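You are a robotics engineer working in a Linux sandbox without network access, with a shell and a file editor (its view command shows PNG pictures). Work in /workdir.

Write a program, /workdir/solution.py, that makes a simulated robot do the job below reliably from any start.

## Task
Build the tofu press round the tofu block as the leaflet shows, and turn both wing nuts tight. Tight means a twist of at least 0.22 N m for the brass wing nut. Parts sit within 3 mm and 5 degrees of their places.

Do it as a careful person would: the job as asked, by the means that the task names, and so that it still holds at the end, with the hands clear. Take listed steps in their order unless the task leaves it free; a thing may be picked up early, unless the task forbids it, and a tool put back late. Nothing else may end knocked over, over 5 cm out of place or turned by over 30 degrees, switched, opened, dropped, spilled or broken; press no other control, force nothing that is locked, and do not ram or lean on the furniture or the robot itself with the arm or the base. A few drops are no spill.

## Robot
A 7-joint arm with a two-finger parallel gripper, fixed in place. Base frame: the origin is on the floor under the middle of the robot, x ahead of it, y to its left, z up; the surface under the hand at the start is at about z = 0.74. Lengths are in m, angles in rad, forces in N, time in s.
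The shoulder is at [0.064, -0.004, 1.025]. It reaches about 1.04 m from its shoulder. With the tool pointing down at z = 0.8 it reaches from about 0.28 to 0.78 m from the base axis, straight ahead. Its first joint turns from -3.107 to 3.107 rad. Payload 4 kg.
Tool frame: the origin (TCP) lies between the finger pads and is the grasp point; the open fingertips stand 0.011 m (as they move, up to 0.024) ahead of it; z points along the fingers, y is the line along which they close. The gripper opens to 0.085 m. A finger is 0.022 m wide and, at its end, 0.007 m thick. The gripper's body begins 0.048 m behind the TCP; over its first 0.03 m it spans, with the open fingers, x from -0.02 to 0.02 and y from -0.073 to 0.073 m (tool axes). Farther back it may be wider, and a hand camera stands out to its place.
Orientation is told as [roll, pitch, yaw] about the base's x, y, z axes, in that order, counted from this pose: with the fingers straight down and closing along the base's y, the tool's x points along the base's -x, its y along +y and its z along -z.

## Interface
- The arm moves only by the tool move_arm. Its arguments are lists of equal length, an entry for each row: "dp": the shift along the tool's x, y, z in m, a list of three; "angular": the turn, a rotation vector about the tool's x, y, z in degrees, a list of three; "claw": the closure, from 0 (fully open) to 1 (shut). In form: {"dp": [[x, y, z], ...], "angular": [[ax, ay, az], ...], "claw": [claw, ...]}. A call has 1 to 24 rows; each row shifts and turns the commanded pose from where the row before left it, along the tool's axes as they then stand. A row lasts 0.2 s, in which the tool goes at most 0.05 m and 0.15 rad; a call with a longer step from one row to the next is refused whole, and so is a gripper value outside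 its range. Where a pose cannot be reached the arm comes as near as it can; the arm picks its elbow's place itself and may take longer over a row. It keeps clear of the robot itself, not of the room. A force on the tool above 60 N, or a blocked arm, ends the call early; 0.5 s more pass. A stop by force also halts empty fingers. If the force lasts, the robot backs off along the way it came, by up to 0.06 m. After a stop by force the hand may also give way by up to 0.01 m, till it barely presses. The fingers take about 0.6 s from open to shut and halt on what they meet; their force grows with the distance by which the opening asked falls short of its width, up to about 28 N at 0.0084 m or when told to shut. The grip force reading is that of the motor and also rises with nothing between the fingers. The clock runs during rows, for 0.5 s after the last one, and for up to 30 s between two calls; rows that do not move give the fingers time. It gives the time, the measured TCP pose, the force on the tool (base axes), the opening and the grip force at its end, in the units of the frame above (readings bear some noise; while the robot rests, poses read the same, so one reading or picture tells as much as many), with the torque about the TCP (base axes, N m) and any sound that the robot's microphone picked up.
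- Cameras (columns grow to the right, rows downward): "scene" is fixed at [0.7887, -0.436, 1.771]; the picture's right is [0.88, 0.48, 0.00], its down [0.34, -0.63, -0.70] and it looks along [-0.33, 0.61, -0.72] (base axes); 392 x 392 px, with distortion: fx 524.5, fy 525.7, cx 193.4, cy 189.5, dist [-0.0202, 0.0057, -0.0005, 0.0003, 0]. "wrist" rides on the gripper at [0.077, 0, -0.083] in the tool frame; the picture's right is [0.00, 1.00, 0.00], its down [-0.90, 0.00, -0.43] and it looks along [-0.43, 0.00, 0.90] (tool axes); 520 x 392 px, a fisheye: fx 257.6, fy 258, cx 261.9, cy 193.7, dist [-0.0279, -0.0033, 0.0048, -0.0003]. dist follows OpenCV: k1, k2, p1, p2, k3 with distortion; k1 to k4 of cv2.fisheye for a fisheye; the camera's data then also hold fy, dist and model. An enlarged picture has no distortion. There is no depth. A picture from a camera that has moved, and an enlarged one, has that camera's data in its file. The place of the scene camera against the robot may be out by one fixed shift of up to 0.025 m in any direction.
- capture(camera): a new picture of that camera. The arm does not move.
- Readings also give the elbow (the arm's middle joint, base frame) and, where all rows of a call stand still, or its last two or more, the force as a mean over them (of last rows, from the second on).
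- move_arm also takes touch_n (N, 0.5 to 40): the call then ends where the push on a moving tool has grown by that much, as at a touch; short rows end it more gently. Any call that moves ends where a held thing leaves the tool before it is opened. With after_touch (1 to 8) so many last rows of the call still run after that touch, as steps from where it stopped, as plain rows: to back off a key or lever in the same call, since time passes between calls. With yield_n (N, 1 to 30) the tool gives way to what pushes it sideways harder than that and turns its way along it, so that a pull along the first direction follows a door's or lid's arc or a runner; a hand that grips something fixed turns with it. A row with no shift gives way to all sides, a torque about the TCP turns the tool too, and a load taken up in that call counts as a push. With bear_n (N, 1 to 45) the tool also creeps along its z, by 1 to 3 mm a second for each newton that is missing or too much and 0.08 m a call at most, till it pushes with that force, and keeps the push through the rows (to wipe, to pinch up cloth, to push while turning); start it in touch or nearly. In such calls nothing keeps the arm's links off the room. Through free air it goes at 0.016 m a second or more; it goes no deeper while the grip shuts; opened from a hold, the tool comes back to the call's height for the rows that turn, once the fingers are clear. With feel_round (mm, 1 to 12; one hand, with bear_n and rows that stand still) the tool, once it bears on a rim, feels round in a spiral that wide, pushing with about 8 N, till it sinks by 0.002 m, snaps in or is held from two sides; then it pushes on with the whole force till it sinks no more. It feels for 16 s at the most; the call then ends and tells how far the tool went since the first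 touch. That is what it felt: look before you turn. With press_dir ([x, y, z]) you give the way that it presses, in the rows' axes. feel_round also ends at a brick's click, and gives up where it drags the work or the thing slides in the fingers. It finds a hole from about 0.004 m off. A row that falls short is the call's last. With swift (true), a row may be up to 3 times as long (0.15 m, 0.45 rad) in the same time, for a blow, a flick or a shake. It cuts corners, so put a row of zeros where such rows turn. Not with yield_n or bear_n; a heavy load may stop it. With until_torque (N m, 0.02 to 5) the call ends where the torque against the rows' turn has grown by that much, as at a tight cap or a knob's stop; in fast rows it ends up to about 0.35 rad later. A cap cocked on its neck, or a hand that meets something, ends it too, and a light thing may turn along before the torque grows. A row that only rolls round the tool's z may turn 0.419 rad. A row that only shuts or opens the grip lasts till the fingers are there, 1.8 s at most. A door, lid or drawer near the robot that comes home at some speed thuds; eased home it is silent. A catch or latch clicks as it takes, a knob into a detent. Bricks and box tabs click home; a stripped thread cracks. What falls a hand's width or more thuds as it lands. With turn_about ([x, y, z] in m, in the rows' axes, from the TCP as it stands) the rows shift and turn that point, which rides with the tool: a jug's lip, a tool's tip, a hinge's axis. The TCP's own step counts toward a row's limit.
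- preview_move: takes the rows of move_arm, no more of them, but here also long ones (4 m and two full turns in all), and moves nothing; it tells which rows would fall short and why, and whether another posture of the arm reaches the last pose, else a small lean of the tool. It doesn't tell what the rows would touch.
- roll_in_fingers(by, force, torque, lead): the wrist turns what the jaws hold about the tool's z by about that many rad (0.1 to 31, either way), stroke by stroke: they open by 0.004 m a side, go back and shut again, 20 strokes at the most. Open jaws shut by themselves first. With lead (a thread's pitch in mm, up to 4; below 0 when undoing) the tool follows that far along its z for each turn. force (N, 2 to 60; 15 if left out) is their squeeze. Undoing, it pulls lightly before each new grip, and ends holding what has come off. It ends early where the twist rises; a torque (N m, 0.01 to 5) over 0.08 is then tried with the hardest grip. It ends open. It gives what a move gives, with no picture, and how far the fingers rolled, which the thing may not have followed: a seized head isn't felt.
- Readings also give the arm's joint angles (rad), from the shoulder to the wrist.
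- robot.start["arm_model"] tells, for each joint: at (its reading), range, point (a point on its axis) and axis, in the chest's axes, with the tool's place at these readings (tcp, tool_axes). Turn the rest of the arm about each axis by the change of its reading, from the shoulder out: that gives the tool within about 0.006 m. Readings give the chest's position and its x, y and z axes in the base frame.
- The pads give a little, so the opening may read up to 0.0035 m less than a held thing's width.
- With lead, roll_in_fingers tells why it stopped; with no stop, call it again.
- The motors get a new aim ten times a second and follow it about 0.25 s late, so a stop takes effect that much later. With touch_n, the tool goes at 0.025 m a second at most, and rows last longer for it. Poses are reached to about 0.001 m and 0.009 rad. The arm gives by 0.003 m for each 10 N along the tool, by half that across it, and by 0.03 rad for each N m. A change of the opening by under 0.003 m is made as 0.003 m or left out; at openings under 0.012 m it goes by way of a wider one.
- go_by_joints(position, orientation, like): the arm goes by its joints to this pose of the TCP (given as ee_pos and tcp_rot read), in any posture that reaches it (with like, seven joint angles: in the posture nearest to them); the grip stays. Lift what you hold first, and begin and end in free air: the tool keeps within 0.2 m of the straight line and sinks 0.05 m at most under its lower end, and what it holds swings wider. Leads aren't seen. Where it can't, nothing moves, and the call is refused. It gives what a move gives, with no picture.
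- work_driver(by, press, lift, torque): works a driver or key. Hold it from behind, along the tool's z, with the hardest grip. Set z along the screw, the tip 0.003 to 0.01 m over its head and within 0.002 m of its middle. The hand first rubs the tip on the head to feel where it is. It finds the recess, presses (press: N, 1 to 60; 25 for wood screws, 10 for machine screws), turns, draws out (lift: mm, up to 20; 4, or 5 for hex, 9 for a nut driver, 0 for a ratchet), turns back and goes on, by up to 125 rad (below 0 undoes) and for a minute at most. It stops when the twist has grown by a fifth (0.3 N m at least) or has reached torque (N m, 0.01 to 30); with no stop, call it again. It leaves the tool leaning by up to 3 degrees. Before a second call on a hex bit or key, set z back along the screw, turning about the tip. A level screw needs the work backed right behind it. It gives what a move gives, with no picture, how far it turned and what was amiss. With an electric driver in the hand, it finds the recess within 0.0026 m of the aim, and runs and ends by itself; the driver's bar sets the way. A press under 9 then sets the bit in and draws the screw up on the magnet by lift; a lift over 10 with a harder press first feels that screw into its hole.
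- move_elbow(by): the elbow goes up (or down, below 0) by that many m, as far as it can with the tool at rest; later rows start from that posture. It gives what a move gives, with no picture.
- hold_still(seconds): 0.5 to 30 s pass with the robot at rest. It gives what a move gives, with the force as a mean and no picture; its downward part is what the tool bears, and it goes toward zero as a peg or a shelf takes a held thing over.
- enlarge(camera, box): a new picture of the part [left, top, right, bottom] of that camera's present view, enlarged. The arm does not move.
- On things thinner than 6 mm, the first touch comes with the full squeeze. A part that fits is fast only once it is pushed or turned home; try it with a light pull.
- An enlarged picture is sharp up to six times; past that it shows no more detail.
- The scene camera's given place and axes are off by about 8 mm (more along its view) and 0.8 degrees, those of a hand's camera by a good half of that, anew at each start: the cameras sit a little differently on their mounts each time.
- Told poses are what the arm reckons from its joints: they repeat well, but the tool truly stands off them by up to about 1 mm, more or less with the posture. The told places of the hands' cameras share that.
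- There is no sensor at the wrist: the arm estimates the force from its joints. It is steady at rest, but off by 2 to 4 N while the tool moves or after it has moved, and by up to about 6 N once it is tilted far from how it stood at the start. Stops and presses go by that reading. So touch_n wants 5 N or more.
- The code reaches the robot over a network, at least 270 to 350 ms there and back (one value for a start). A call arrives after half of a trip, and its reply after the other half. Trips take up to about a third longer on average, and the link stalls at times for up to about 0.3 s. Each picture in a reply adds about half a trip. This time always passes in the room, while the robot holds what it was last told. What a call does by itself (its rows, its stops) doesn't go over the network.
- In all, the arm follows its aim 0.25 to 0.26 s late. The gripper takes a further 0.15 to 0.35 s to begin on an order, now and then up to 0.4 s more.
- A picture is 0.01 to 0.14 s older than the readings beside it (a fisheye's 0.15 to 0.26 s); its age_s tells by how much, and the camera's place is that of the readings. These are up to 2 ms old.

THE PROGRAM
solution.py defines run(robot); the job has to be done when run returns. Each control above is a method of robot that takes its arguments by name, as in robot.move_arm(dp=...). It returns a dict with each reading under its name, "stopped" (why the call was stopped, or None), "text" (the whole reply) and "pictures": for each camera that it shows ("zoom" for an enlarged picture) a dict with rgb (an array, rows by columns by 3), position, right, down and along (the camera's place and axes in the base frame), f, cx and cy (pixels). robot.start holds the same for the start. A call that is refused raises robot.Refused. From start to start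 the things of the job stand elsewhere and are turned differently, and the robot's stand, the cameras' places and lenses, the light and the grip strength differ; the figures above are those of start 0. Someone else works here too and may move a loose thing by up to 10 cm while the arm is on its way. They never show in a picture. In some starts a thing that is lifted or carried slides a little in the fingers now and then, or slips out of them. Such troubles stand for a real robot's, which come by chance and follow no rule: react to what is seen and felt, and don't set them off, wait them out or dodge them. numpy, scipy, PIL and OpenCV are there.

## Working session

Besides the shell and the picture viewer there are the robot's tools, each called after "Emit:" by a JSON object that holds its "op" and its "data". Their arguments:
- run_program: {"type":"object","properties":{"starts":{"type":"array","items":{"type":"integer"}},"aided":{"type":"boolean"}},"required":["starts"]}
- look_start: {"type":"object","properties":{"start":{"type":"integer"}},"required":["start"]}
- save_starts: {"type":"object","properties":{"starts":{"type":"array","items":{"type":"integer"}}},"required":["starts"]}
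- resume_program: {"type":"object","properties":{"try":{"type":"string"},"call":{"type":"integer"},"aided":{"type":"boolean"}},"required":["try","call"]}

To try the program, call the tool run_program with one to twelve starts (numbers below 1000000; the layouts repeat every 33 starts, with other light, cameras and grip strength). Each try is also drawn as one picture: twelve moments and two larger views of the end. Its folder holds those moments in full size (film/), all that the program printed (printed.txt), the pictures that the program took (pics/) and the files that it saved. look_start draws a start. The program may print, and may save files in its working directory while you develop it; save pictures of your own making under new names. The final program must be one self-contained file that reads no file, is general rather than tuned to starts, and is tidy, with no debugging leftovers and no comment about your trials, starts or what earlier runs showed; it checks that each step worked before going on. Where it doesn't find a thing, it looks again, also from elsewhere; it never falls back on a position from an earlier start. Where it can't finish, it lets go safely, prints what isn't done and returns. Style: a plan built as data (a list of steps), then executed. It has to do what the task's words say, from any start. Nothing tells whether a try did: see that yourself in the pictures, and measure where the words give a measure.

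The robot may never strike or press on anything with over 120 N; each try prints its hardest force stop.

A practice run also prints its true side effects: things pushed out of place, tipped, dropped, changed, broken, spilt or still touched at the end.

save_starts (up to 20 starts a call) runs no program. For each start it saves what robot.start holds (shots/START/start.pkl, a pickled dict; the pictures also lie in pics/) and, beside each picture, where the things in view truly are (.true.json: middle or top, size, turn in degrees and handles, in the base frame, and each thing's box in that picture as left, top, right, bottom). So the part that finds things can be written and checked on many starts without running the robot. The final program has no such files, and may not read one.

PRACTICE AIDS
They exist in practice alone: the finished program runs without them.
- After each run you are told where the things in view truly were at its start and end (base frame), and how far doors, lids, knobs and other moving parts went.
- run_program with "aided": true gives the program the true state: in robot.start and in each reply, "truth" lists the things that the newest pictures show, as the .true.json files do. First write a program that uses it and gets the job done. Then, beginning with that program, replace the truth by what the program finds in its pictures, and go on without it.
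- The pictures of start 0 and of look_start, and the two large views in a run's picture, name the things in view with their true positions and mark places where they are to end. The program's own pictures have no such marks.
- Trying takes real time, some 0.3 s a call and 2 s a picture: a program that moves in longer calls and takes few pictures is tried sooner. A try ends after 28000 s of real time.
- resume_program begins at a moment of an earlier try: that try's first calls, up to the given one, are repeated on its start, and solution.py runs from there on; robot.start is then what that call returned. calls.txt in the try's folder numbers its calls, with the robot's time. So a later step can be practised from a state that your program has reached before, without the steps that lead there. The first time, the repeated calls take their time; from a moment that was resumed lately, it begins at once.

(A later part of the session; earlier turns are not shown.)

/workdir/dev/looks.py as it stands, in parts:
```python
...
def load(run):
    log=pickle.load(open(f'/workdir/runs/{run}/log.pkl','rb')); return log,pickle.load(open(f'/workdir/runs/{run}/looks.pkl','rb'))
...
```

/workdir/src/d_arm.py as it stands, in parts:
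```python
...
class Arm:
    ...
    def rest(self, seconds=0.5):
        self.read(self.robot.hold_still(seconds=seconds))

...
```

Emit:
{"op": "run_program", "data": {"starts": [990,1321,1655,1988,2319]}}

```text
start 990: the program ran to its end; ended at 2608 s after 1177 calls; force stops 0; side effects: none; picture: runs/052_start990/film.png
truly, at the start (base frame, m): steel press bed middle [0.298, 0.41, 0.805], turned 103.0 degrees; slatted drain board middle [0.442, 0.564, 0.747], turned 142.0 degrees; firm tofu block middle [0.446, 0.239, 0.765], turned -48.0 degrees; long side board middle [0.262, 0.696, 0.78], turned -53.0 degrees; long side board middle [0.301, 0.727, 0.78], turned -53.0 degrees; short end board middle [0.182, 0.635, 0.776], turned -53.0 degrees; short end board middle [0.222, 0.666, 0.776], turned -53.0 degrees; press lid middle [0.602, 0.115, 0.755], turned -116.0 degrees; dark cross bar middle [0.66, 0.286, 0.747], turned -44.0 degrees; brass wing nut middle [0.042, 0.544, 0.749], turned 25.0 degrees; brass wing nut middle [0.0, 0.65, 0.749], turned -8.0 degrees; blue tofu dish middle [0.446, 0.239, 0.745], turned -45.0 degrees
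truly, at the end (base frame, m): steel press bed middle [0.298, 0.41, 0.805], turned 103.0 degrees; long side board middle [0.332, 0.418, 0.788], turned 103.0 degrees; long side board middle [0.262, 0.402, 0.788], turned -77.0 degrees; short end board middle [0.309, 0.358, 0.792], turned 13.0 degrees; short end board middle [0.285, 0.463, 0.792], turned 13.0 degrees; press lid middle [0.298, 0.41, 0.828], turned -77.0 degrees; dark cross bar middle [0.298, 0.41, 0.851], turned 102.0 degrees; brass wing nut middle [0.317, 0.324, 0.87], turned -117.0 degrees; brass wing nut middle [0.278, 0.496, 0.87], turned 94.0 degrees; board rack middle [0.242, 0.681, 0.749], turned -52.0 degrees; blue tofu dish middle [0.446, 0.239, 0.745], turned -45.0 degrees
While fitting the drain board: the drain board slipped out of the fingers.
While fitting the tofu: the tofu slipped out of the fingers.
While fitting the tofu: the tofu slipped out of the fingers.
A wing nut is down on the bar with a twist of 0.70 N m.
A wing nut is down on the bar with a twist of 0.79 N m.
The press is built and both wing nuts are tight.

start 1321: the program ran to its end; ended at 2863 s after 1352 calls; force stops 0; side effects: none; picture: runs/052_start1321/film.png
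truly, at the start (base frame, m): steel press bed middle [0.411, 0.454, 0.805], turned 114.0 degrees; slatted drain board middle [0.24, 0.333, 0.747], turned -3.0 degrees; firm tofu block middle [0.409, 0.2, 0.765], turned -40.0 degrees; long side board middle [0.162, 0.625, 0.78], turned -72.0 degrees; long side board middle [0.21, 0.641, 0.78], turned -72.0 degrees; short end board middle [0.067, 0.594, 0.776], turned -72.0 degrees; short end board middle [0.115, 0.609, 0.776], turned -72.0 degrees; press lid middle [0.681, 0.107, 0.755], turned -117.0 degrees; dark cross bar middle [0.707, 0.324, 0.747], turned 13.0 degrees; brass wing nut middle [0.261, 0.538, 0.749], turned 89.0 degrees; brass wing nut middle [0.036, 0.487, 0.749], turned 92.0 degrees; blue tofu dish middle [0.409, 0.2, 0.745], turned -37.0 degrees
truly, at the end (base frame, m): steel press bed middle [0.41, 0.454, 0.805], turned 113.0 degrees; long side board middle [0.377, 0.44, 0.788], turned -67.0 degrees; long side board middle [0.443, 0.468, 0.788], turned -67.0 degrees; short end board middle [0.389, 0.504, 0.792], turned -157.0 degrees; short end board middle [0.432, 0.404, 0.792], turned -157.0 degrees; press lid middle [0.41, 0.453, 0.828], turned -67.0 degrees; dark cross bar middle [0.41, 0.453, 0.851], turned 113.0 degrees; brass wing nut middle [0.445, 0.373, 0.87], turned 69.0 degrees; brass wing nut middle [0.376, 0.535, 0.87], turned 75.0 degrees; leaflet middle [0.52, 0.709, 0.873], turned -41.0 degrees; blue tofu dish middle [0.409, 0.2, 0.745], turned -37.0 degrees
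A wing nut is down on the bar with a twist of 0.70 N m.
A wing nut is down on the bar with a twist of 0.84 N m.
The press is built and both wing nuts are tight.

start 1655: the program ran to its end; ended at 3244 s after 1522 calls; force stops 0; side effects: none; picture: runs/052_start1655/film.png
truly, at the start (base frame, m): steel press bed middle [0.434, 0.546, 0.805], turned 58.0 degrees; slatted drain board middle [0.523, 0.339, 0.747], turned -114.0 degrees; firm tofu block middle [0.477, 0.199, 0.765], turned -41.0 degrees; long side board middle [0.153, 0.576, 0.78], turned -37.0 degrees; long side board middle [0.183, 0.616, 0.78], turned -37.0 degrees; short end board middle [0.093, 0.496, 0.776], turned -37.0 degrees; short end board middle [0.123, 0.536, 0.776], turned -37.0 degrees; press lid middle [0.7, 0.155, 0.755], turned 35.0 degrees; dark cross bar middle [0.694, 0.438, 0.747], turned -32.0 degrees; brass wing nut middle [0.253, 0.448, 0.749], turned 138.0 degrees; brass wing nut middle [0.307, 0.613, 0.749], turned -13.0 degrees; board rack middle [0.138, 0.556, 0.749], turned -37.0 degrees
truly, at the end (base frame, m): steel press bed middle [0.435, 0.546, 0.805], turned 57.0 degrees; firm tofu block middle [0.435, 0.546, 0.792], turned 57.0 degrees; long side board middle [0.465, 0.526, 0.788], turned -123.0 degrees; long side board middle [0.404, 0.565, 0.788], turned -123.0 degrees; short end board middle [0.464, 0.591, 0.792], turned 147.0 degrees; short end board middle [0.405, 0.5, 0.792], turned -33.0 degrees; press lid middle [0.434, 0.546, 0.828], turned 57.0 degrees; dark cross bar middle [0.435, 0.546, 0.851], turned 56.0 degrees; brass wing nut middle [0.483, 0.619, 0.87], turned 111.0 degrees; brass wing nut middle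 [0.386, 0.472, 0.87], turned -110.0 degrees; board rack middle [0.138, 0.556, 0.749], turned -37.0 degrees; leaflet middle [0.543, 0.786, 0.873], turned -47.0 degrees; blue tofu dish middle [0.477, 0.199, 0.745], turned -38.0 degrees
While fitting the tofu: the tofu slipped out of the fingers.
While fitting the tofu: the tofu slipped out of the fingers.
While fitting the tofu: the tofu sits badly in the fingers.
While fitting the tofu: the tofu slipped out of the fingers.
While fitting the first wing nut: the wing nut slipped out of the fingers.
While fitting the first wing nut: the wing nut slipped out of the fingers.
A wing nut is down on the bar with a twist of 0.77 N m.
While fitting the second wing nut: the wing nut is not where it was.
A wing nut is down on the bar with a twist of 0.56 N m.
The press is built and both wing nuts are tight.

start 1988: the program ran to its end; ended at 2795 s after 1257 calls; force stops 0; side effects: none; picture: runs/052_start1988/film.png
truly, at the start (base frame, m): steel press bed middle [0.298, 0.454, 0.805], turned 45.0 degrees; slatted drain board middle [0.504, 0.297, 0.747], turned -55.0 degrees; firm tofu block middle [0.401, 0.155, 0.765], turned -47.0 degrees; long side board middle [0.119, 0.617, 0.78], turned -20.0 degrees; long side board middle [0.136, 0.664, 0.78], turned -20.0 degrees; short end board middle [0.085, 0.523, 0.776], turned -20.0 degrees; short end board middle [0.102, 0.57, 0.776], turned -20.0 degrees; press lid middle [0.619, 0.196, 0.755], turned 142.0 degrees; dark cross bar middle [0.66, 0.336, 0.747], turned 101.0 degrees; brass wing nut middle [0.329, 0.269, 0.749], turned -175.0 degrees; brass wing nut middle [0.184, 0.34, 0.749], turned -112.0 degrees; board rack middle [0.111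, 0.594, 0.749], turned -20.0 degrees
truly, at the end (base frame, m): steel press bed middle [0.298, 0.454, 0.805], turned 45.0 degrees; firm tofu block middle [0.298, 0.454, 0.792], turned 45.0 degrees; long side board middle [0.323, 0.428, 0.788], turned -135.0 degrees; long side board middle [0.273, 0.479, 0.788], turned -135.0 degrees; short end board middle [0.26, 0.416, 0.792], turned 135.0 degrees; short end board middle [0.336, 0.492, 0.792], turned 135.0 degrees; press lid middle [0.298, 0.454, 0.828], turned -135.0 degrees; dark cross bar middle [0.298, 0.453, 0.851], turned 45.0 degrees; brass wing nut middle [0.36, 0.516, 0.87], turned 51.0 degrees; brass wing nut middle [0.235, 0.392, 0.87], turned 86.0 degrees; board rack middle [0.111, 0.593, 0.749], turned -20.0 degrees; leaflet middle [0.51, 0.707, 0.873], turned -51.0 degrees; blue tofu dish middle [0.401, 0.155, 0.745], turned -44.0 degrees
A wing nut is down on the bar with a twist of 0.68 N m.
While fitting the second wing nut: the wing nut slipped out of the fingers.
While fitting the second wing nut: the wing nut slipped out of the fingers.
While fitting the second wing nut: the wing nut slipped out of the fingers.
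A wing nut is down on the bar with a twist of 0.83 N m.
The press is built and both wing nuts are tight.

start 2319: the program ran to its end; ended at 2583 s after 1213 calls; force stops 0; side effects: none; picture: runs/052_start2319/film.png
truly, at the start (base frame, m): steel press bed middle [0.426, 0.154, 0.805], turned 178.0 degrees; slatted drain board middle [0.6, 0.103, 0.747], turned 116.0 degrees; firm tofu block middle [0.453, -0.165, 0.765], turned -99.0 degrees; long side board middle [0.637, 0.388, 0.78], turned -102.0 degrees; long side board middle [0.686, 0.378, 0.78], turned -102.0 degrees; short end board middle [0.539, 0.409, 0.776], turned -102.0 degrees; short end board middle [0.588, 0.399, 0.776], turned -102.0 degrees; press lid middle [0.406, -0.372, 0.755], turned 126.0 degrees; dark cross bar middle [0.66, -0.253, 0.747], turned 49.0 degrees; brass wing nut middle [0.321, 0.402, 0.749], turned 122.0 degrees; brass wing nut middle [0.519, 0.259, 0.749], turned -19.0 degrees; board rack middle [0.612, 0.394, 0.749], turned -102.0 degrees
truly, at the end (base frame, m): steel press bed middle [0.426, 0.154, 0.805], turned 177.0 degrees; long side board middle [0.428, 0.19, 0.788], turned 177.0 degrees; long side board middle [0.424, 0.118, 0.788], turned -3.0 degrees; short end board middle [0.48, 0.151, 0.792], turned -93.0 degrees; short end board middle [0.373, 0.157, 0.792], turned 87.0 degrees; press lid middle [0.426, 0.154, 0.828], turned 177.0 degrees; dark cross bar middle [0.425, 0.155, 0.851], turned -3.0 degrees; brass wing nut middle [0.514, 0.149, 0.87], turned -129.0 degrees; brass wing nut middle [0.338, 0.158, 0.87], turned -132.0 degrees; blue tofu dish middle [0.452, -0.165, 0.745], turned -96.0 degrees
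While fitting the tofu: the tofu slipped out of the fingers.
While fitting the tofu: the tofu slipped out of the fingers.
While fitting the tofu: the tofu slipped out of the fingers.
While fitting the tofu: the tofu slipped out of the fingers.
While fitting the tofu: the tofu slipped out of the fingers.
A wing nut is down on the bar with a twist of 0.70 N m.
A wing nut is down on the bar with a twist of 0.72 N m.
The press is built and both wing nuts are tight.
```

```bash
cd /workdir && cmp solution.py dev/solution_v1.py && echo same && ls runs | tail -8 && ls runs/052_start990 runs/052_start990/film && tail -5 runs/052_start990/calls.txt | cut -c1-250
```

```text
same
049_start4
050_start4
051_start4
052_start1321
052_start1655
052_start1988
052_start2319
052_start990
runs/052_start990:
calls.txt
film
film.png
pics
printed.txt
solution.py

runs/052_start990/film:
00_0s.png
01_67s.png
02_147s.png
03_238s.png
04_379s.png
05_590s.png
06_957s.png
07_1188s.png
08_1468s.png
09_1809s.png
10_2230s.png
11_2608s.png
1173 2600.2 s go_by_joints
1174 2601.6 s move_arm
1175 2601.9 s capture
1176 2602.3 s enlarge
1177 2607.7 s move_arm
```

View /workdir/runs/052_start2319/film.png

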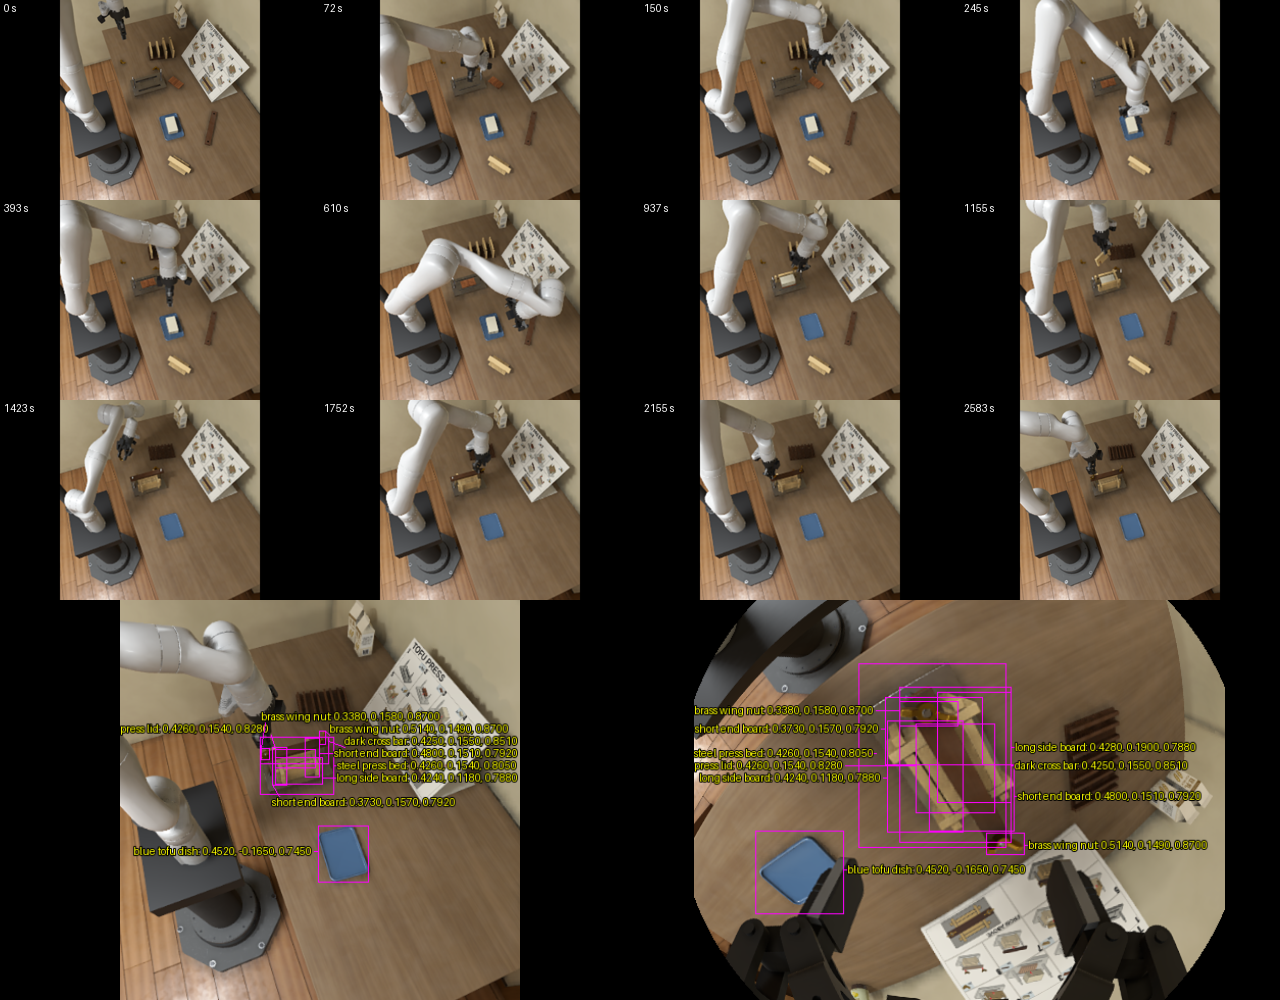

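```bash
cd /workdir && ls runs/052_start2319/pics | wc -l && ls runs/052_start2319/pics | head -5 && sed -n 95,330p runs/052_start2319/calls.txt | awk '{printf "%s:%s:%s ", $1,$2,$4} END {print ""}' | sed 's/move_arm/M/g; s/hold_still/H/g; s/enlarge/E/g; s/capture/C/g; s/go_by_joints/J/g' | fold -w 200
```

```text
530
000_scene.json
000_scene.png
000_wrist.json
000_wrist.png
006_wrist.json
95:221.8:M 96:224.4:J 97:225.8:M 98:226.1:C 99:226.6:E 100:230.5:M 101:231.9:M 102:232.2:C 103:232.7:E 104:236.7:M 105:241.2:M 106:245.4:M 107:246.8:M 108:249.5:J 109:251.3:M 110:251.6:E 111:252.0:E 1
12:254.0:M 113:257.4:M 114:258.8:M 115:261.2:H 116:262.6:M 117:264.9:H 118:266.7:M 119:268.1:M 120:270.6:M 121:272.0:M 122:273.4:M 123:276.6:M 124:278.1:M 125:279.7:J 126:281.1:M 127:281.4:C 128:281.8
:E 129:286.2:M 130:290.2:M 131:294.2:M 132:295.6:M 133:298.1:J 134:299.5:M 135:299.8:C 136:300.3:E 137:303.8:M 138:305.2:M 139:305.5:C 140:305.9:E 141:310.5:M 142:314.7:M 143:316.1:M 144:318.3:J 145:3
19.7:M 146:320.0:C 147:320.4:E 148:331.9:M 149:337.4:M 150:342.6:M 151:347.7:M 152:349.1:M 153:352.4:J 154:354.2:M 155:354.5:E 156:354.9:E 157:356.8:M 158:360.0:M 159:361.6:M 160:363.9:H 161:365.7:M 1
62:368.0:H 163:369.9:M 164:371.1:M 165:373.5:M 166:374.9:M 167:376.3:M 168:379.5:M 169:380.9:M 170:382.5:J 171:383.9:M 172:384.2:C 173:384.7:E 174:389.1:M 175:393.1:M 176:397.1:M 177:398.5:M 178:401.1
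:J 179:402.5:M 180:402.8:C 181:403.2:E 182:406.8:M 183:408.2:M 184:408.5:C 185:408.9:E 186:413.5:M 187:417.7:M 188:419.1:M 189:421.3:J 190:422.7:M 191:423.0:C 192:423.4:E 193:434.8:M 194:440.3:M 195:4
45.5:M 196:450.7:M 197:452.1:M 198:455.5:J 199:457.3:M 200:457.6:E 201:458.2:E 202:460.1:M 203:463.2:M 204:465.1:M 205:467.3:H 206:468.7:M 207:471.0:H 208:473.2:M 209:474.6:M 210:477.1:M 211:478.5:M 2
12:479.9:M 213:483.2:M 214:484.6:M 215:484.9:C 216:485.3:E 217:489.7:M 218:493.7:M 219:497.7:M 220:499.1:M 221:501.2:J 222:502.6:M 223:502.9:C 224:503.4:E 225:507.1:M 226:508.5:M 227:508.8:C 228:509.3
:E 229:513.9:M 230:518.1:M 231:519.5:M 232:521.6:J 233:523.0:M 234:523.3:C 235:523.8:E 236:536.9:M 237:542.4:M 238:547.5:M 239:552.8:M 240:554.2:M 241:557.5:J 242:559.3:M 243:559.7:E 244:560.1:E 245:5
62.1:M 246:565.3:M 247:566.7:M 248:569.0:H 249:570.4:M 250:572.7:H 251:574.6:M 252:576.2:M 253:578.6:M 254:580.0:M 255:581.4:M 256:584.6:M 257:586.1:M 258:586.4:C 259:586.9:E 260:591.3:M 261:595.3:M 2
62:599.3:M 263:600.7:M 264:602.7:J 265:604.1:M 266:604.4:C 267:604.8:E 268:608.6:M 269:610.0:M 270:610.3:C 271:610.8:E 272:615.4:M 273:619.6:M 274:621.0:M 275:623.1:J 276:624.5:M 277:624.8:C 278:625.3
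:E 279:639.0:M 280:644.4:M 281:649.8:M 282:655.0:M 283:656.4:M 284:659.8:J 285:661.5:M 286:661.9:E 287:662.3:E 288:664.2:M 289:667.5:M 290:668.9:M 291:671.1:H 292:672.6:M 293:674.9:H 294:676.8:M 295:6
78.0:M 296:680.4:M 297:681.8:M 298:683.2:M 299:686.4:M 300:687.8:M 301:688.1:C 302:688.6:E 303:693.1:M 304:697.1:M 305:701.1:M 306:702.5:M 307:704.5:J 308:705.9:M 309:706.2:C 310:706.7:E 311:710.4:M 3
12:711.9:M 313:712.2:C 314:712.6:E 315:717.2:M 316:721.4:M 317:722.9:M 318:725.0:J 319:726.4:M 320:726.8:C 321:727.2:E 322:740.6:M 323:746.0:M 324:751.2:M 325:756.4:M 326:757.8:M 327:761.1:J 328:763.0
:M 329:763.3:E 330:763.7:E 
```

```bash
cd /workdir && grep -c "tofu slipped" runs/04[0-9]_start*/printed.txt runs/03[0-9]_start*/printed.txt 2>/dev/null | awk -F: '$2>0' ; echo; grep -c "slipped" runs/047_start*/printed.txt runs/052_start*/printed.txt; cat dev/t45.py; cat dev/calls.py; df -h /workdir | tail -1
```

```text
runs/046_start30/printed.txt:1
runs/046_start32/printed.txt:1
runs/047_start25/printed.txt:1
runs/047_start3/printed.txt:1
runs/047_start4/printed.txt:2
runs/047_start6/printed.txt:1
runs/035_start9/printed.txt:1
runs/036_start11/printed.txt:1
runs/036_start12/printed.txt:1
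runs/036_start5/printed.txt:1
runs/038_start17/printed.txt:1
runs/038_start19/printed.txt:2
runs/039_start18/printed.txt:1
runs/039_start28/printed.txt:1

runs/047_start2/printed.txt:0
runs/047_start22/printed.txt:0
runs/047_start25/printed.txt:2
runs/047_start3/printed.txt:3
runs/047_start31/printed.txt:1
runs/047_start4/printed.txt:4
runs/047_start6/printed.txt:2
runs/047_start7/printed.txt:0
runs/052_start1321/printed.txt:0
runs/052_start1655/printed.txt:5
runs/052_start1988/printed.txt:3
runs/052_start2319/printed.txt:5
runs/052_start990/printed.txt:3
import pickle,glob,sys,numpy as np
for d in sorted(glob.glob(sys.argv[1])):
    try: log=pickle.load(open(d+'/log.pkl','rb'))
    except Exception: continue
    i=0
    while i<len(log):
        n,k,r=log[i]
        if n=='move_arm' and len(k['claw'])==1 and abs(k['claw'][0]-(1-0.047/0.0853))<0.002:
            j=i; out=[]
            while j<len(log):
                n2,k2,r2=log[j]
                if n2=='move_arm' and abs(k2['claw'][0]-k['claw'][0])>0.01: break
                if isinstance(r2,dict) and 'opening' in r2:
                    t=[t for t in r2.get('truth') or [] if 'tofu block' in t['name']]
                    dz=(t[0]['centre'][2]-r2['ee_pos'][2])*1000 if t else np.nan
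                    out.append('%.1f/%.1f/%.0f%s'%(r2['opening']*1000,r2['gripper_force'],dz,'!' if 'left' in (r2['stopped'] or '') else ''))
                j+=1
            print(d[5:],i,' '.join(out[:9]),'..',out[-1]); i=j
        i+=1
    del log
import sys,pickle,numpy as np
log=pickle.load(open(f'/workdir/runs/{sys.argv[1]}/log.pkl','rb')); pat=sys.argv[2]
for rng in sys.argv[3:]:
  a,b=map(int,rng.split('-')); print('--')
  for i in range(a,min(b+1,len(log))):
    n,k,r=log[i]
    if isinstance(r,str): print(i,n,r); continue
    t=[(np.round(np.array(x['centre'])*1e3).astype(int).tolist(),x['yaw'],x['tilt']) for x in r.get('truth') or [] if pat in x['name']]
    if 'ee_pos' not in r: print(i,n,t); continue
    print(i,n[:7],len(k.get('dp',[])),'claw %.2f'%k['claw'][0] if 'claw' in k else '',{x:k[x] for x in k if x in('touch_n','bear_n')} or '',np.round(np.array(r['ee_pos'])*1e3).astype(int).tolist(),np.round(np.degrees(r['tcp_rot'])).astype(int).tolist(),'op',r['opening'],'gf',r['gripper_force'],'F',r['wrist_force'],(r['stopped'] or '')[:60],r.get('sound') or '',t)
/dev/vda        252G   18G   65G  22% /
```

```bash
cd /workdir && diff src_bak_047/g_hands.py src/g_hands.py; diff src_bak_047/d_arm.py src/d_arm.py; python3 dev/t45.py 'runs/047_*'; python3 dev/t45.py 'runs/046_*'; cat dev/build.sh; cat dev/res.sh; ls dev
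```

```text
6d5
< SOFT_SQUEEZE = 5 * MM
42,43c41,44
<         for opening in (grip.width + 2 * MM, grip.width - SOFT_SQUEEZE) if part.kind.soft else (0,):
<             arm.grip(opening, settle=part.kind.soft)
---
>         if part.kind.soft:
>             arm.grip_softly(grip.width)
>         else:
>             arm.grip(0)
5a6
> SLACK_GRIP = 1.1
114c115,116
<         self.opening, self.angles = reply["opening"], np.array(reply["joint angles"])
---
>         self.opening, self.squeeze = reply["opening"], reply["gripper_force"]
>         self.angles = np.array(reply["joint angles"])
155a158,165
> 
>     def grip_softly(self, width):
>         """Shuts on a soft thing just far enough to bear it, and anew a little farther if the grip is slack."""
>         for give in (5 * MM, 6.5 * MM):
>             self.grip(width + 2 * MM, settle=True)
>             self.grip(width - give, settle=True)
>             if self.squeeze > SLACK_GRIP:
>                 break
047_start2 109 46.8/3.7/-8 46.8/3.5/-8 46.8/2.9/-8 46.8/3.2/-7 46.8/2.3/-7 46.4/2.6/-7 46.8/2.0/-8 46.8/2.9/-8 46.8/3.3/-8 .. 46.8/3.3/-8
047_start22 124 47.2/3.4/-8 47.2/2.8/-8 46.8/2.6/-8 46.8/2.6/-9 46.8/3.0/-8 46.8/2.6/-8 46.8/2.4/-8 46.8/2.1/-8 46.8/2.8/-8 .. 46.8/2.9/-8
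047_start25 148 48.0/1.7/-8 48.0/2.7/-8 50.0/0.0/-63! .. 50.0/0.0/-63!
047_start25 187 48.0/2.8/-7 47.6/2.9/-7 47.6/2.1/-7 47.6/2.6/-7 47.6/2.1/-7 47.6/2.0/-13 47.6/1.9/-13 47.6/2.7/-12 47.6/1.9/-13 .. 47.6/1.7/-12
047_start3 111 47.5/3.0/-7 47.5/2.7/-7 47.5/1.9/-7 47.5/1.8/-12! .. 47.5/1.8/-12!
047_start3 152 47.5/2.6/-7 47.5/3.0/-7 47.5/2.3/-7 47.5/2.0/-7 47.5/1.7/-7 47.5/2.2/-7 47.5/2.2/-6 47.5/1.8/-6 .. 47.5/1.8/-6
047_start31 117 45.9/3.7/-8 46.5/3.7/-8 45.9/3.5/-8 45.9/3.7/-8 45.9/2.8/-8 45.9/3.2/-8 45.9/3.6/-8 45.9/2.9/-8 45.9/3.6/-8 .. 45.9/3.0/-8
047_start4 187 48.5/4.2/-9 48.5/4.0/-9 47.6/1.9/-10! .. 47.6/1.9/-10!
047_start4 223 48.5/2.4/-7 47.9/2.1/-6 50.0/7.1/-37! .. 50.0/7.1/-37!
047_start4 263 47.9/1.9/-9 47.9/1.9/-9 47.9/1.9/-9 47.9/2.1/-9 47.9/2.2/-13 47.9/1.8/-13 47.9/1.8/-13 47.9/1.5/-12 47.9/2.2/-12 .. 47.9/2.6/-13
047_start6 115 42.4/16.7/-9 47.6/2.0/-8 47.2/1.1/-8! .. 47.2/1.1/-8!
047_start6 156 46.0/3.1/-5 46.0/3.3/-5 45.6/2.4/-5 45.6/3.4/-9 45.6/2.6/-9 45.6/2.2/-9 45.6/2.1/-9 45.6/2.6/-9 .. 45.6/2.6/-9
047_start7 105 48.1/0.9/-6! 47.5/0.6/-6 48.1/1.3/-25 47.5/0.0/-121 47.5/0.0/-62 47.5/0.0/-43 47.5/0.0/-3 .. 47.5/0.0/-3
047_start7 186 46.4/2.3/-3 46.4/2.4/-3 46.1/1.6/-3 46.4/1.3/-3 46.4/2.2/-3 46.1/2.3/-3 46.4/1.9/-3 46.1/1.3/-3 46.1/1.4/-3 .. 46.1/1.9/-3
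047_start7 276 46.8/3.0/-7 46.8/2.7/-7 46.4/1.3/-7 46.4/1.7/-7 46.4/1.8/-7 46.4/1.0/-7 46.4/1.6/-7 46.4/1.7/-7 .. 46.4/1.7/-7
046_start18 158 46.1/4.2/-8 46.1/3.9/-8 46.1/3.6/-8 46.1/3.2/-8 46.1/3.8/-15 46.1/3.9/-15 46.1/3.5/-15 46.1/3.3/-16 46.1/3.3/-15 .. 46.1/4.0/-15
046_start22 121 46.8/7.2/-8 48.0/1.7/-7 48.0/1.8/-7 48.0/1.8/-7 48.0/1.9/-7 48.0/1.5/-7 48.0/1.6/-7 48.0/1.5/-7 48.0/1.9/-7 .. 48.0/2.5/-7
046_start29 131 47.1/2.6/-8 47.1/3.7/-8 46.7/1.8/-8 46.7/2.9/-8 46.7/2.2/-8 46.7/2.4/-8 46.7/2.1/-8 46.7/3.0/-8 .. 46.7/3.0/-8
046_start30 111 48.1/2.0/-8 48.1/2.5/-8 47.6/2.4/-18! .. 47.6/2.4/-18!
046_start30 150 48.1/2.7/-6 48.1/2.7/-6 47.6/1.7/-7 47.6/2.1/-8 47.6/1.3/-8 47.6/2.2/-7 47.6/1.6/-7 47.6/1.5/-8 47.6/2.0/-8 .. 47.6/2.1/-7
046_start32 116 48.5/2.0/-8 48.5/1.5/-8 48.1/1.2/-18! .. 48.1/1.2/-18!
046_start32 156 48.1/2.5/-7 48.1/2.3/-7 48.1/1.9/-7 48.1/1.6/-7 48.1/1.7/-7 48.1/1.9/-7 48.1/2.2/-8 48.1/2.3/-8 48.1/2.2/-7 .. 48.1/1.6/-8
046_start66 107 47.1/3.3/-7 46.7/2.9/-7 46.7/3.1/-8 46.7/2.4/-7 46.7/2.0/-7 46.7/2.9/-7 46.7/2.8/-7 46.7/2.8/-14 46.7/2.0/-14 .. 46.7/2.5/-13
046_start67 114 48.1/2.8/-8 47.5/1.9/-8 47.5/2.1/-8 47.5/2.1/-7 47.5/1.8/-7 47.5/1.6/-8 47.5/2.3/-7 47.5/2.1/-8 47.5/1.5/-8 .. 47.5/2.4/-9
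#!/bin/bash
# usage: build.sh [experiment.py]  -> solution.py with harness
cd /workdir; cat src/*.py dev/harness.py dev/snap.py dev/state.py "$@" > solution.py; python3 -m py_compile solution.py
#!/bin/bash
# usage: res.sh runfolder call [extra.py] : builds a solution that goes on from that saved state
cd /workdir; cat > /tmp/res.py <<EE

CALL=$2
def main(robot):
    b=restore(robot,'/workdir/runs/$1/st/$2.pkl')
    globals().get('before',lambda b:None)(b)
    try: execute(PLAN,b)
    finally: withdraw(b)
    print('undone',[s.title for s in PLAN if not s.done(b)])
EE
dev/build.sh /tmp/res.py $3
aid.py
base.py
build.sh
calls.py
data.py
dbg.py
ed.py
final.py
harness.py
held.py
looks.py
m2.py
meas.py
mos.py
r1.py
r2.py
replay.py
res.sh
sheet.py
snap.py
solution_v1.py
state.py
sum.sh
t1.py
t10.py
t11.py
t12.py
t13.py
t14.py
t15.py
t2.py
t20.py
t21.py
t22.py
t23.py
t24.py
t25.py
t26.py
t27.py
t28.py
t29.py
t3.py
t30.py
t31.py
t32.py
t33.py
t34.py
t35.py
t36.py
t4.py
t40.py
t41.py
t42.py
t43.py
t44.py
t45.py
t46.py
t5.py
t6.py
t7.py
t8.py
t9.py
tab.py
two.sh
x1.py
x2.py
x3.py
x4.py
x5.py
x6.py
x7.py
x8.py
```

```bash
cd /workdir && cat > solution.py <<'EOF'
import numpy as np
def show(tag, r):
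    t=[(np.round(np.array(x['centre'])*1e3,1).tolist(), x.get('size'), x['tilt']) for x in r.get('truth') or [] if 'tofu block' in x['name']]
    print(tag, np.round(np.array(r['ee_pos'])*1e3,1), 'op', r['opening'], 'gf', r['gripper_force'], 'F', r['wrist_force'], r['stopped'], t)
def run(robot):
    r=robot.start
    print(r['text'][-700:])
    show('start', r)
    claw=1-0.047/0.0853
    for i in range(3):
        show('hold', robot.hold_still(seconds=0.5))
    for i in range(8):
        r=robot.move_arm(dp=[[0,0,-0.003]], angular=[[0,0,0]], claw=[claw])
        show('up', r)
EOF
grep -n "WIDEST =" src/*.py; grep -n "TOFU_BLOCK = " -A4 src/a_kinds.py; grep -n "def tofu_block" -A8 src/*.py; grep -n "def grips_from_above" -A10 src/a_kinds.py
```

```text
src/a_geom.py:22:WIDEST = 0.0853
109:TOFU_BLOCK = Kind("tofu", TOFU, "white", 1, grips_from_above(52, 7),
110-                  [((-44, -26, 0), (44, 26, 40), 1), ((-44, -26, 0), (44, 26, 40), 2)], ANY_SIDE[:3],
111-                  reversible=True, soft=True, stand=TOFU_DISH)
112-LONG_BOARD = Kind("long board", LONG, "pale wood", 2, grips_from_above(12, 53, 9),
113-                  [((-47, -6, 0), (47, 6, 68), 1), ((-47, -6, 0), (47, 6, 68), 2)], ANY_SIDE, stand=BOARD_RACK)
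src/a_geom.py:212:def tofu_block(width):
src/a_geom.py-213-    return Shape([box(-44, 44, -width / 2, width / 2, 0, 40)], bevel=2.0)
src/a_geom.py-214-
src/a_geom.py-215-
src/a_geom.py-216-def notched_board(half, notch, solid, prongs):
src/a_geom.py-217-    """A board with two notches 13 mm wide; `solid` and `prongs` are spans of height."""
src/a_geom.py-218-    return Shape([box(-half, half, -6, 6, *solid), box(6.5 - notch, notch - 6.5, -6, 6, *prongs)]
src/a_geom.py-219-                 + mirrored(lambda s: box(s * (notch + 6.5), s * half, -6, 6, *prongs)))
src/a_geom.py-220-
18:def grips_from_above(width, tips, offset=0, lean=0, axes=SAME, cost=0.0):
19-    """Both grips with the fingertips `tips` mm over the underside, moved and leant towards the camera."""
20-    return [Grip(side @ axes @ shift(-offset * MM, 0, tips * MM) @ turn(y=-lean * DEG) @ DOWN
21-                 @ shift(z=-fingertip(width * MM)), width * MM, cost) for side in (SAME, HALF_TURN)]
22-
23-
24-def grips_all_round(shape, low, high, axis):
25-    """Grips on two opposite faces of a box (mm) in a shape, from every side, with enough of the pads on them."""
26-    middle, half = np.add(high, low) / 2, np.subtract(high, low) / 2
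27-    width, flat = 2 * half[axis] * MM, [k for k in range(3) if k != axis]
28-    axes = (turn(z=np.pi / 2), SAME, turn(x=np.pi / 2))[axis]
```

Emit:
{"op": "resume_program", "data": {"try": "052_start2319", "call": 117, "aided": true}}

```text
start 2319: the program ran to its end; ended at 278 s after 11 calls; force stops 0; side effects: tp tofu is still touched; picture: runs/053_start2319/film.png
truly, at the start (base frame, m): steel press bed middle [0.426, 0.154, 0.805], turned 178.0 degrees; slatted drain board middle [0.6, 0.103, 0.747], turned 116.0 degrees; firm tofu block middle [0.453, -0.165, 0.765], turned -99.0 degrees; long side board middle [0.637, 0.388, 0.78], turned -102.0 degrees; long side board middle [0.686, 0.378, 0.78], turned -102.0 degrees; short end board middle [0.539, 0.409, 0.776], turned -102.0 degrees; short end board middle [0.588, 0.399, 0.776], turned -102.0 degrees; press lid middle [0.406, -0.372, 0.755], turned 126.0 degrees; dark cross bar middle [0.66, -0.253, 0.747], turned 49.0 degrees; brass wing nut middle [0.321, 0.402, 0.749], turned 122.0 degrees; brass wing nut middle [0.519, 0.259, 0.749], turned -19.0 degrees; board rack middle [0.612, 0.394, 0.749], turned -102.0 degrees
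truly, at the end (base frame, m): steel press bed middle [0.426, 0.154, 0.805], turned 178.0 degrees; slatted drain board middle [0.427, 0.153, 0.765], turned 177.0 degrees; firm tofu block middle [0.452, -0.164, 0.785], turned -99.0 degrees; long side board middle [0.637, 0.388, 0.78], turned -102.0 degrees; long side board middle [0.686, 0.378, 0.78], turned -102.0 degrees; short end board middle [0.539, 0.409, 0.776], turned -102.0 degrees; short end board middle [0.588, 0.399, 0.776], turned -102.0 degrees; press lid middle [0.406, -0.372, 0.755], turned 126.0 degrees; dark cross bar middle [0.66, -0.253, 0.747], turned 49.0 degrees; brass wing nut middle [0.321, 0.402, 0.749], turned 122.0 degrees; blue tofu dish middle [0.453, -0.165, 0.745], turned -96.0 degrees
clock: 264.9
ee_pos: [0.4528, -0.1653, 0.7731]
tcp_rot: [-0.004, 0.001, 1.41]
wrist_force: [-0.6, 0.4, 2.2]
mean force: [-0.74, 0.47, 2.23]
wrist_torque: [-0.1, -0.13, -0.02]
opening: 0.0483
gripper_force: 2.9
joint angles: [-0.374, 0.675, 0.04, 1.929, -0.047, 0.532, -1.286]
elbow: [0.303, -0.101, 1.3529]
chest position: [0.0001, -0.0002, 1.0248]
chest axes: [[1.0, 0.0, 0.0], [0.0, 1.0, 0.0], [0.0, 0.0, 1.0]]
start [ 452.8 -165.3  773.1] op 0.0483 gf 2.9 F [-0.6, 0.4, 2.2] None [([453.0, -165.0, 765.0], [0.088, 0.052, 0.04], 0)]
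hold [ 452.8 -165.3  773.1] op 0.0483 gf 2.5 F [-0.6, 0.5, 2.0] None [([453.0, -165.0, 765.0], [0.088, 0.052, 0.04], 0)]
hold [ 452.8 -165.3  773.1] op 0.0483 gf 2.8 F [-0.7, 0.4, 2.2] None [([453.0, -165.0, 765.0], [0.088, 0.052, 0.04], 0)]
hold [ 452.8 -165.3  773.1] op 0.0483 gf 2.1 F [-0.6, 0.5, 2.4] None [([453.0, -165.0, 765.0], [0.088, 0.052, 0.04], 0)]
up [ 452.6 -165.2  775.4] op 0.048 gf 1.9 F [-0.7, -0.6, -1.1] stopped in row 1: the held thing left the tool; the commanded pose is now the measured one [([453.0, -164.0, 765.0], [0.088, 0.052, 0.04], 0)]
up [ 452.3 -165.1  778. ] op 0.0477 gf 2.0 F [-1.0, 0.6, -2.0] None [([452.0, -164.0, 767.0], [0.088, 0.052, 0.04], 0)]
up [ 452.7 -165.   780.8] op 0.0477 gf 2.6 F [-1.1, -0.6, -3.2] None [([452.0, -164.0, 770.0], [0.088, 0.052, 0.04], 0)]
up [ 452.6 -165.1  784. ] op 0.0477 gf 1.7 F [-1.3, 0.0, -2.5] None [([453.0, -165.0, 773.0], [0.088, 0.052, 0.04], 0)]
up [ 452.2 -164.9  787.1] op 0.0477 gf 1.6 F [-0.5, 0.4, -2.0] None [([452.0, -164.0, 776.0], [0.088, 0.052, 0.04], 0)]
up [ 453.  -165.3  790.1] op 0.0477 gf 1.9 F [-1.1, 0.5, -2.1] None [([453.0, -164.0, 779.0], [0.088, 0.052, 0.04], 0)]
up [ 452.8 -165.2  792.5] op 0.0477 gf 1.7 F [-2.0, -0.4, -1.7] None [([453.0, -165.0, 782.0], [0.088, 0.052, 0.04], 0)]
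up [ 452.5 -164.9  795.9] op 0.0477 gf 2.0 F [-1.5, -1.1, -2.4] None [([452.0, -164.0, 785.0], [0.088, 0.052, 0.04], 0)]
```

```bash
cd /workdir && cat > solution.py <<'EOF'
import numpy as np
def show(tag, r):
    t=[(np.round(np.array(x['centre'])*1e3,1).tolist(), x.get('size'), x['tilt']) for x in r.get('truth') or [] if 'tofu block' in x['name']]
    print(tag, np.round(np.array(r['ee_pos'])*1e3,1), 'op', r['opening'], 'gf', r['gripper_force'], 'F', r['wrist_force'], (r['stopped'] or '')[:50], t)
def grip(robot, mm):
    claw=1-mm/85.3
    r=robot.move_arm(dp=[[0,0,0]], angular=[[0,0,0]], claw=[claw])
    rs=[r]+[robot.hold_still(seconds=0.5) for i in range(6)]
    print('grip',mm,' '.join('%.1f/%.1f'%(r['opening']*1e3,r['gripper_force']) for r in rs), [x.get('size') for x in rs[-1].get('truth') or [] if 'tofu block' in x['name']])
    return claw
def run(robot):
    for mm in (54,47,54,46,54,45,54,44,54,47,44,54,47,54,43,54,47,54,42,54,47,54,41,54,47,54):
        grip(robot,mm)
EOF
```

```text
(no output)
```

Emit:
{"op": "resume_program", "data": {"try": "052_start2319", "call": 117, "aided": true}}

```text
start 2319: the program ran to its end; ended at 504 s after 182 calls; force stops 0; side effects: none; picture: runs/054_start2319/film.png
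truly, at the start (base frame, m): steel press bed middle [0.426, 0.154, 0.805], turned 178.0 degrees; slatted drain board middle [0.6, 0.103, 0.747], turned 116.0 degrees; firm tofu block middle [0.453, -0.165, 0.765], turned -99.0 degrees; long side board middle [0.637, 0.388, 0.78], turned -102.0 degrees; long side board middle [0.686, 0.378, 0.78], turned -102.0 degrees; short end board middle [0.539, 0.409, 0.776], turned -102.0 degrees; short end board middle [0.588, 0.399, 0.776], turned -102.0 degrees; press lid middle [0.406, -0.372, 0.755], turned 126.0 degrees; dark cross bar middle [0.66, -0.253, 0.747], turned 49.0 degrees; brass wing nut middle [0.321, 0.402, 0.749], turned 122.0 degrees; brass wing nut middle [0.519, 0.259, 0.749], turned -19.0 degrees; board rack middle [0.612, 0.394, 0.749], turned -102.0 degrees
truly, at the end (base frame, m): steel press bed middle [0.426, 0.154, 0.805], turned 178.0 degrees; slatted drain board middle [0.427, 0.153, 0.765], turned 177.0 degrees; firm tofu block middle [0.453, -0.164, 0.765], turned -99.0 degrees; long side board middle [0.637, 0.388, 0.78], turned -102.0 degrees; long side board middle [0.686, 0.378, 0.78], turned -102.0 degrees; short end board middle [0.539, 0.409, 0.776], turned -102.0 degrees; short end board middle [0.588, 0.399, 0.776], turned -102.0 degrees; press lid middle [0.406, -0.372, 0.755], turned 126.0 degrees; dark cross bar middle [0.66, -0.253, 0.747], turned 49.0 degrees; brass wing nut middle [0.321, 0.402, 0.749], turned 122.0 degrees; blue tofu dish middle [0.453, -0.165, 0.745], turned -96.0 degrees
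grip 54 54.1/0.1 54.1/0.0 54.1/0.1 54.1/0.0 54.1/0.1 54.1/0.2 54.1/0.1 [[0.088, 0.052, 0.04]]
grip 47 48.0/2.2 48.0/2.5 48.0/2.2 48.0/2.3 48.0/2.2 48.0/2.3 48.0/1.9 [[0.088, 0.052, 0.04]]
grip 54 54.1/0.0 54.1/0.1 54.1/0.1 54.1/0.0 54.1/0.0 54.1/0.1 54.1/0.0 [[0.088, 0.052, 0.04]]
grip 46 47.4/3.0 47.4/2.6 47.4/3.4 47.4/2.7 47.4/3.3 47.4/3.1 47.4/2.6 [[0.088, 0.052, 0.04]]
grip 54 54.1/0.1 54.1/0.1 54.1/0.0 54.1/0.0 54.1/0.0 54.1/0.2 54.1/0.0 [[0.088, 0.052, 0.04]]
grip 45 46.4/4.0 46.4/4.0 46.4/4.2 46.4/3.2 46.4/3.7 46.4/3.6 46.4/4.0 [[0.088, 0.052, 0.04]]
grip 54 54.4/0.0 54.4/0.1 54.4/0.1 54.4/0.0 54.4/0.0 54.4/0.0 54.4/0.0 [[0.088, 0.052, 0.04]]
grip 44 46.1/4.2 46.1/5.1 46.1/4.6 46.1/4.7 46.1/3.8 46.1/4.1 46.1/4.0 [[0.088, 0.052, 0.04]]
grip 54 54.1/0.0 54.1/0.1 54.1/0.1 54.1/0.0 54.1/0.0 54.1/0.1 54.1/0.2 [[0.088, 0.052, 0.04]]
grip 47 48.0/2.5 48.0/2.6 48.0/2.4 48.0/2.7 48.0/2.3 48.0/2.4 48.0/2.5 [[0.088, 0.052, 0.04]]
grip 44 45.4/4.6 45.4/4.3 45.4/4.2 45.4/3.8 45.4/4.2 45.4/4.6 45.4/4.1 [[0.088, 0.052, 0.04]]
grip 54 53.8/0.0 53.8/0.0 53.8/0.2 53.8/0.1 53.8/0.1 53.8/0.0 53.8/0.0 [[0.088, 0.052, 0.04]]
grip 47 47.7/2.5 47.7/2.6 47.7/3.7 47.7/3.5 47.7/3.1 47.7/2.7 47.7/2.5 [[0.088, 0.052, 0.04]]
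grip 54 53.8/0.0 53.8/0.1 53.8/0.1 53.8/0.1 53.8/0.0 53.8/0.0 53.8/0.2 [[0.088, 0.052, 0.04]]
grip 43 44.8/6.0 44.8/6.3 44.8/5.6 44.8/5.7 44.8/5.4 44.8/5.9 44.8/5.6 [[0.088, 0.052, 0.04]]
grip 54 53.8/0.1 53.8/0.0 53.8/0.0 53.8/0.0 53.8/0.0 53.8/0.1 53.8/0.1 [[0.088, 0.052, 0.04]]
grip 47 47.7/3.0 47.7/2.5 47.7/2.6 47.7/2.7 47.7/2.2 47.7/2.8 47.7/2.0 [[0.088, 0.052, 0.04]]
grip 54 53.8/0.0 53.8/0.1 53.8/0.1 53.8/0.0 53.8/0.0 53.8/0.0 53.8/0.0 [[0.088, 0.052, 0.04]]
grip 42 44.5/6.5 44.5/6.9 44.5/6.7 44.5/6.8 44.5/7.1 44.5/7.1 44.5/6.9 [[0.088, 0.052, 0.04]]
grip 54 54.1/0.1 54.1/0.1 54.1/0.0 54.1/0.1 54.1/0.1 54.1/0.0 54.1/0.1 [[0.088, 0.052, 0.04]]
grip 47 48.0/2.3 48.0/2.8 48.0/2.0 48.0/2.5 48.0/2.5 48.0/1.8 48.0/2.1 [[0.088, 0.052, 0.04]]
grip 54 54.1/0.0 54.1/0.2 54.1/0.0 54.1/0.1 54.1/0.1 54.1/0.1 54.1/0.2 [[0.088, 0.052, 0.04]]
grip 41 43.5/6.9 43.5/7.2 43.5/6.9 43.5/7.2 43.5/6.7 43.5/7.6 43.5/8.1 [[0.088, 0.052, 0.04]]
grip 54 53.8/0.1 53.8/0.2 53.8/0.0 53.8/0.0 53.8/0.0 53.8/0.0 53.8/0.1 [[0.088, 0.052, 0.04]]
grip 47 47.7/2.4 47.7/2.6 47.7/3.0 47.7/3.4 47.7/3.1 47.7/2.4 47.7/2.7 [[0.088, 0.052, 0.04]]
grip 54 53.8/0.1 53.8/0.0 53.8/0.0 53.8/0.1 53.8/0.2 53.8/0.0 53.8/0.1 [[0.088, 0.052, 0.04]]
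```

```bash
cd /workdir && cat > dev/t47.py <<'EOF'
import pickle,glob,sys,numpy as np
rows=[]
for d in sorted(glob.glob(sys.argv[1])):
    try: log=pickle.load(open(d+'/log.pkl','rb'))
    except Exception: continue
    prev=None; out=[]
    for i,(n,k,r) in enumerate(log):
        if not isinstance(r,dict) or 'opening' not in r: continue
        if n=='move_arm' and len(k['claw'])==1 and prev is not None:
            ask=(1-k['claw'][0])*85.3
            if abs(ask-47)<0.2:
                nxt=[x[2] for x in log[i+1:i+5] if x[0]=='hold_still']
                out.append('%.1f>%.1f/%.1f(%.1fs) %s'%(prev['opening']*1e3,r['opening']*1e3,r['gripper_force'],r['clock']-prev['clock'],' '.join('%.1f/%.1f'%(x['opening']*1e3,x['gripper_force']) for x in nxt)))
            elif 5<ask<84 and prev['opening']*1e3>ask+2:
                rows.append((prev['opening']*1e3-ask, r['opening']*1e3-ask, r['clock']-prev['clock']))
        prev=r
    print(d[5:],' | '.join(out))
    del log
rows=np.array(rows); print(len(rows)); 
print(np.histogram(rows[:,1],[-30,-10,-6,-4,-2,-1,0,1,2,4,100]))
print(rows[rows[:,1]<-2].round(1)[:40])
EOF
python3 dev/t47.py 'runs/0[34][6-9]_*'
```

```text
036_start11 70.3>48.0/2.8(2.3s)  | 70.3>48.0/2.5(2.6s) 
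036_start12 70.5>47.3/0.4(2.0s)  | 70.5>41.3/12.0(2.1s)  | 60.0>47.5/1.6(1.5s) 
036_start13 70.4>47.5/2.0(2.4s) 
036_start14 70.6>48.0/2.9(2.3s) 
036_start15 70.6>46.8/3.2(1.6s) 
036_start5 70.4>48.4/2.3(1.7s)  | 60.0>48.0/3.0(1.5s) 
037_start5 
038_start16 70.5>45.9/4.5(1.4s)  | 69.9>47.5/2.6(1.9s) 
038_start17 70.4>49.9/5.3(2.2s)  | 70.4>48.8/5.4(2.1s)  | 70.1>48.3/4.3(2.4s) 
038_start18 70.4>47.7/1.5(2.4s) 
038_start19 70.5>48.4/2.5(1.5s)  | 70.5>48.4/1.8(1.5s)  | 70.5>43.5/12.9(2.4s)  | 69.9>48.4/3.1(1.4s) 
038_start20 70.4>45.9/3.9(1.7s)  | 70.1>48.0/2.6(1.6s) 
038_start21 70.3>44.4/0.0(2.3s)  | 69.9>48.1/2.9(1.5s) 
039_start18 54.4>45.4/3.9(1.6s) 45.4/4.6 | 54.4>46.4/3.9(1.7s) 46.4/3.2
039_start22 54.3>47.2/3.4(1.4s) 47.2/3.0
039_start23 54.4>46.4/3.6(1.6s) 46.4/4.2
039_start24 54.4>47.2/3.0(1.7s) 47.2/2.8
039_start25 54.4>46.8/4.8(1.4s) 46.8/3.8
039_start26 54.3>48.3/2.3(1.4s) 42.4/11.2 | 54.0>48.1/2.8(1.4s) 48.1/2.2
039_start27 54.3>48.4/1.9(2.2s) 42.0/10.6 | 54.3>48.8/2.8(2.2s) 47.2/3.1
039_start28 54.3>41.2/14.0(1.7s) 47.3/2.1 | 54.0>47.6/2.2(1.4s) 47.6/2.2
046_start18 54.4>46.1/4.2(1.7s) 46.1/3.9
046_start22 54.3>46.8/7.2(1.5s) 48.0/1.7
046_start29 54.3>47.1/2.6(1.5s) 47.1/3.7
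046_start30 54.5>48.1/2.0(1.3s) 48.1/2.5 | 54.5>48.1/2.7(1.5s) 48.1/2.7
046_start31 
046_start32 54.3>48.5/2.0(1.5s) 48.5/1.5 | 54.0>48.1/2.5(1.4s) 48.1/2.3
046_start66 54.3>47.1/3.3(1.3s) 46.7/2.9
046_start67 54.3>48.1/2.8(2.1s) 47.5/1.9
047_start2 54.4>46.8/3.7(1.2s) 46.8/3.5
047_start22 54.3>47.2/3.4(1.9s) 47.2/2.8
047_start25 54.0>48.0/1.7(1.4s) 48.0/2.7 | 54.0>48.0/2.8(1.4s) 47.6/2.9
047_start3 54.3>47.5/3.0(2.2s) 47.5/2.7 | 54.3>47.5/2.6(2.0s) 47.5/3.0
047_start31 54.2>45.9/3.7(1.4s) 46.5/3.7
047_start4 54.4>48.5/4.2(2.0s) 48.5/4.0 | 54.4>48.5/2.4(1.5s) 47.9/2.1 | 54.1>47.9/1.9(1.5s) 47.9/1.9
047_start6 54.4>42.4/16.7(1.3s) 47.6/2.0 | 54.0>46.0/3.1(1.5s) 46.0/3.3
047_start7 54.4>48.1/0.9(2.2s) 47.5/0.6 | 54.4>46.4/2.3(1.7s) 46.4/2.4 | 54.0>46.8/3.0(1.5s) 46.8/2.7
048_start4 
049_start4 
1556
(array([  0,   0,   0,   0,   0, 616, 816,  39,  32,  53]), array([-30, -10,  -6,  -4,  -2,  -1,   0,   1,   2,   4, 100]))
[]
```

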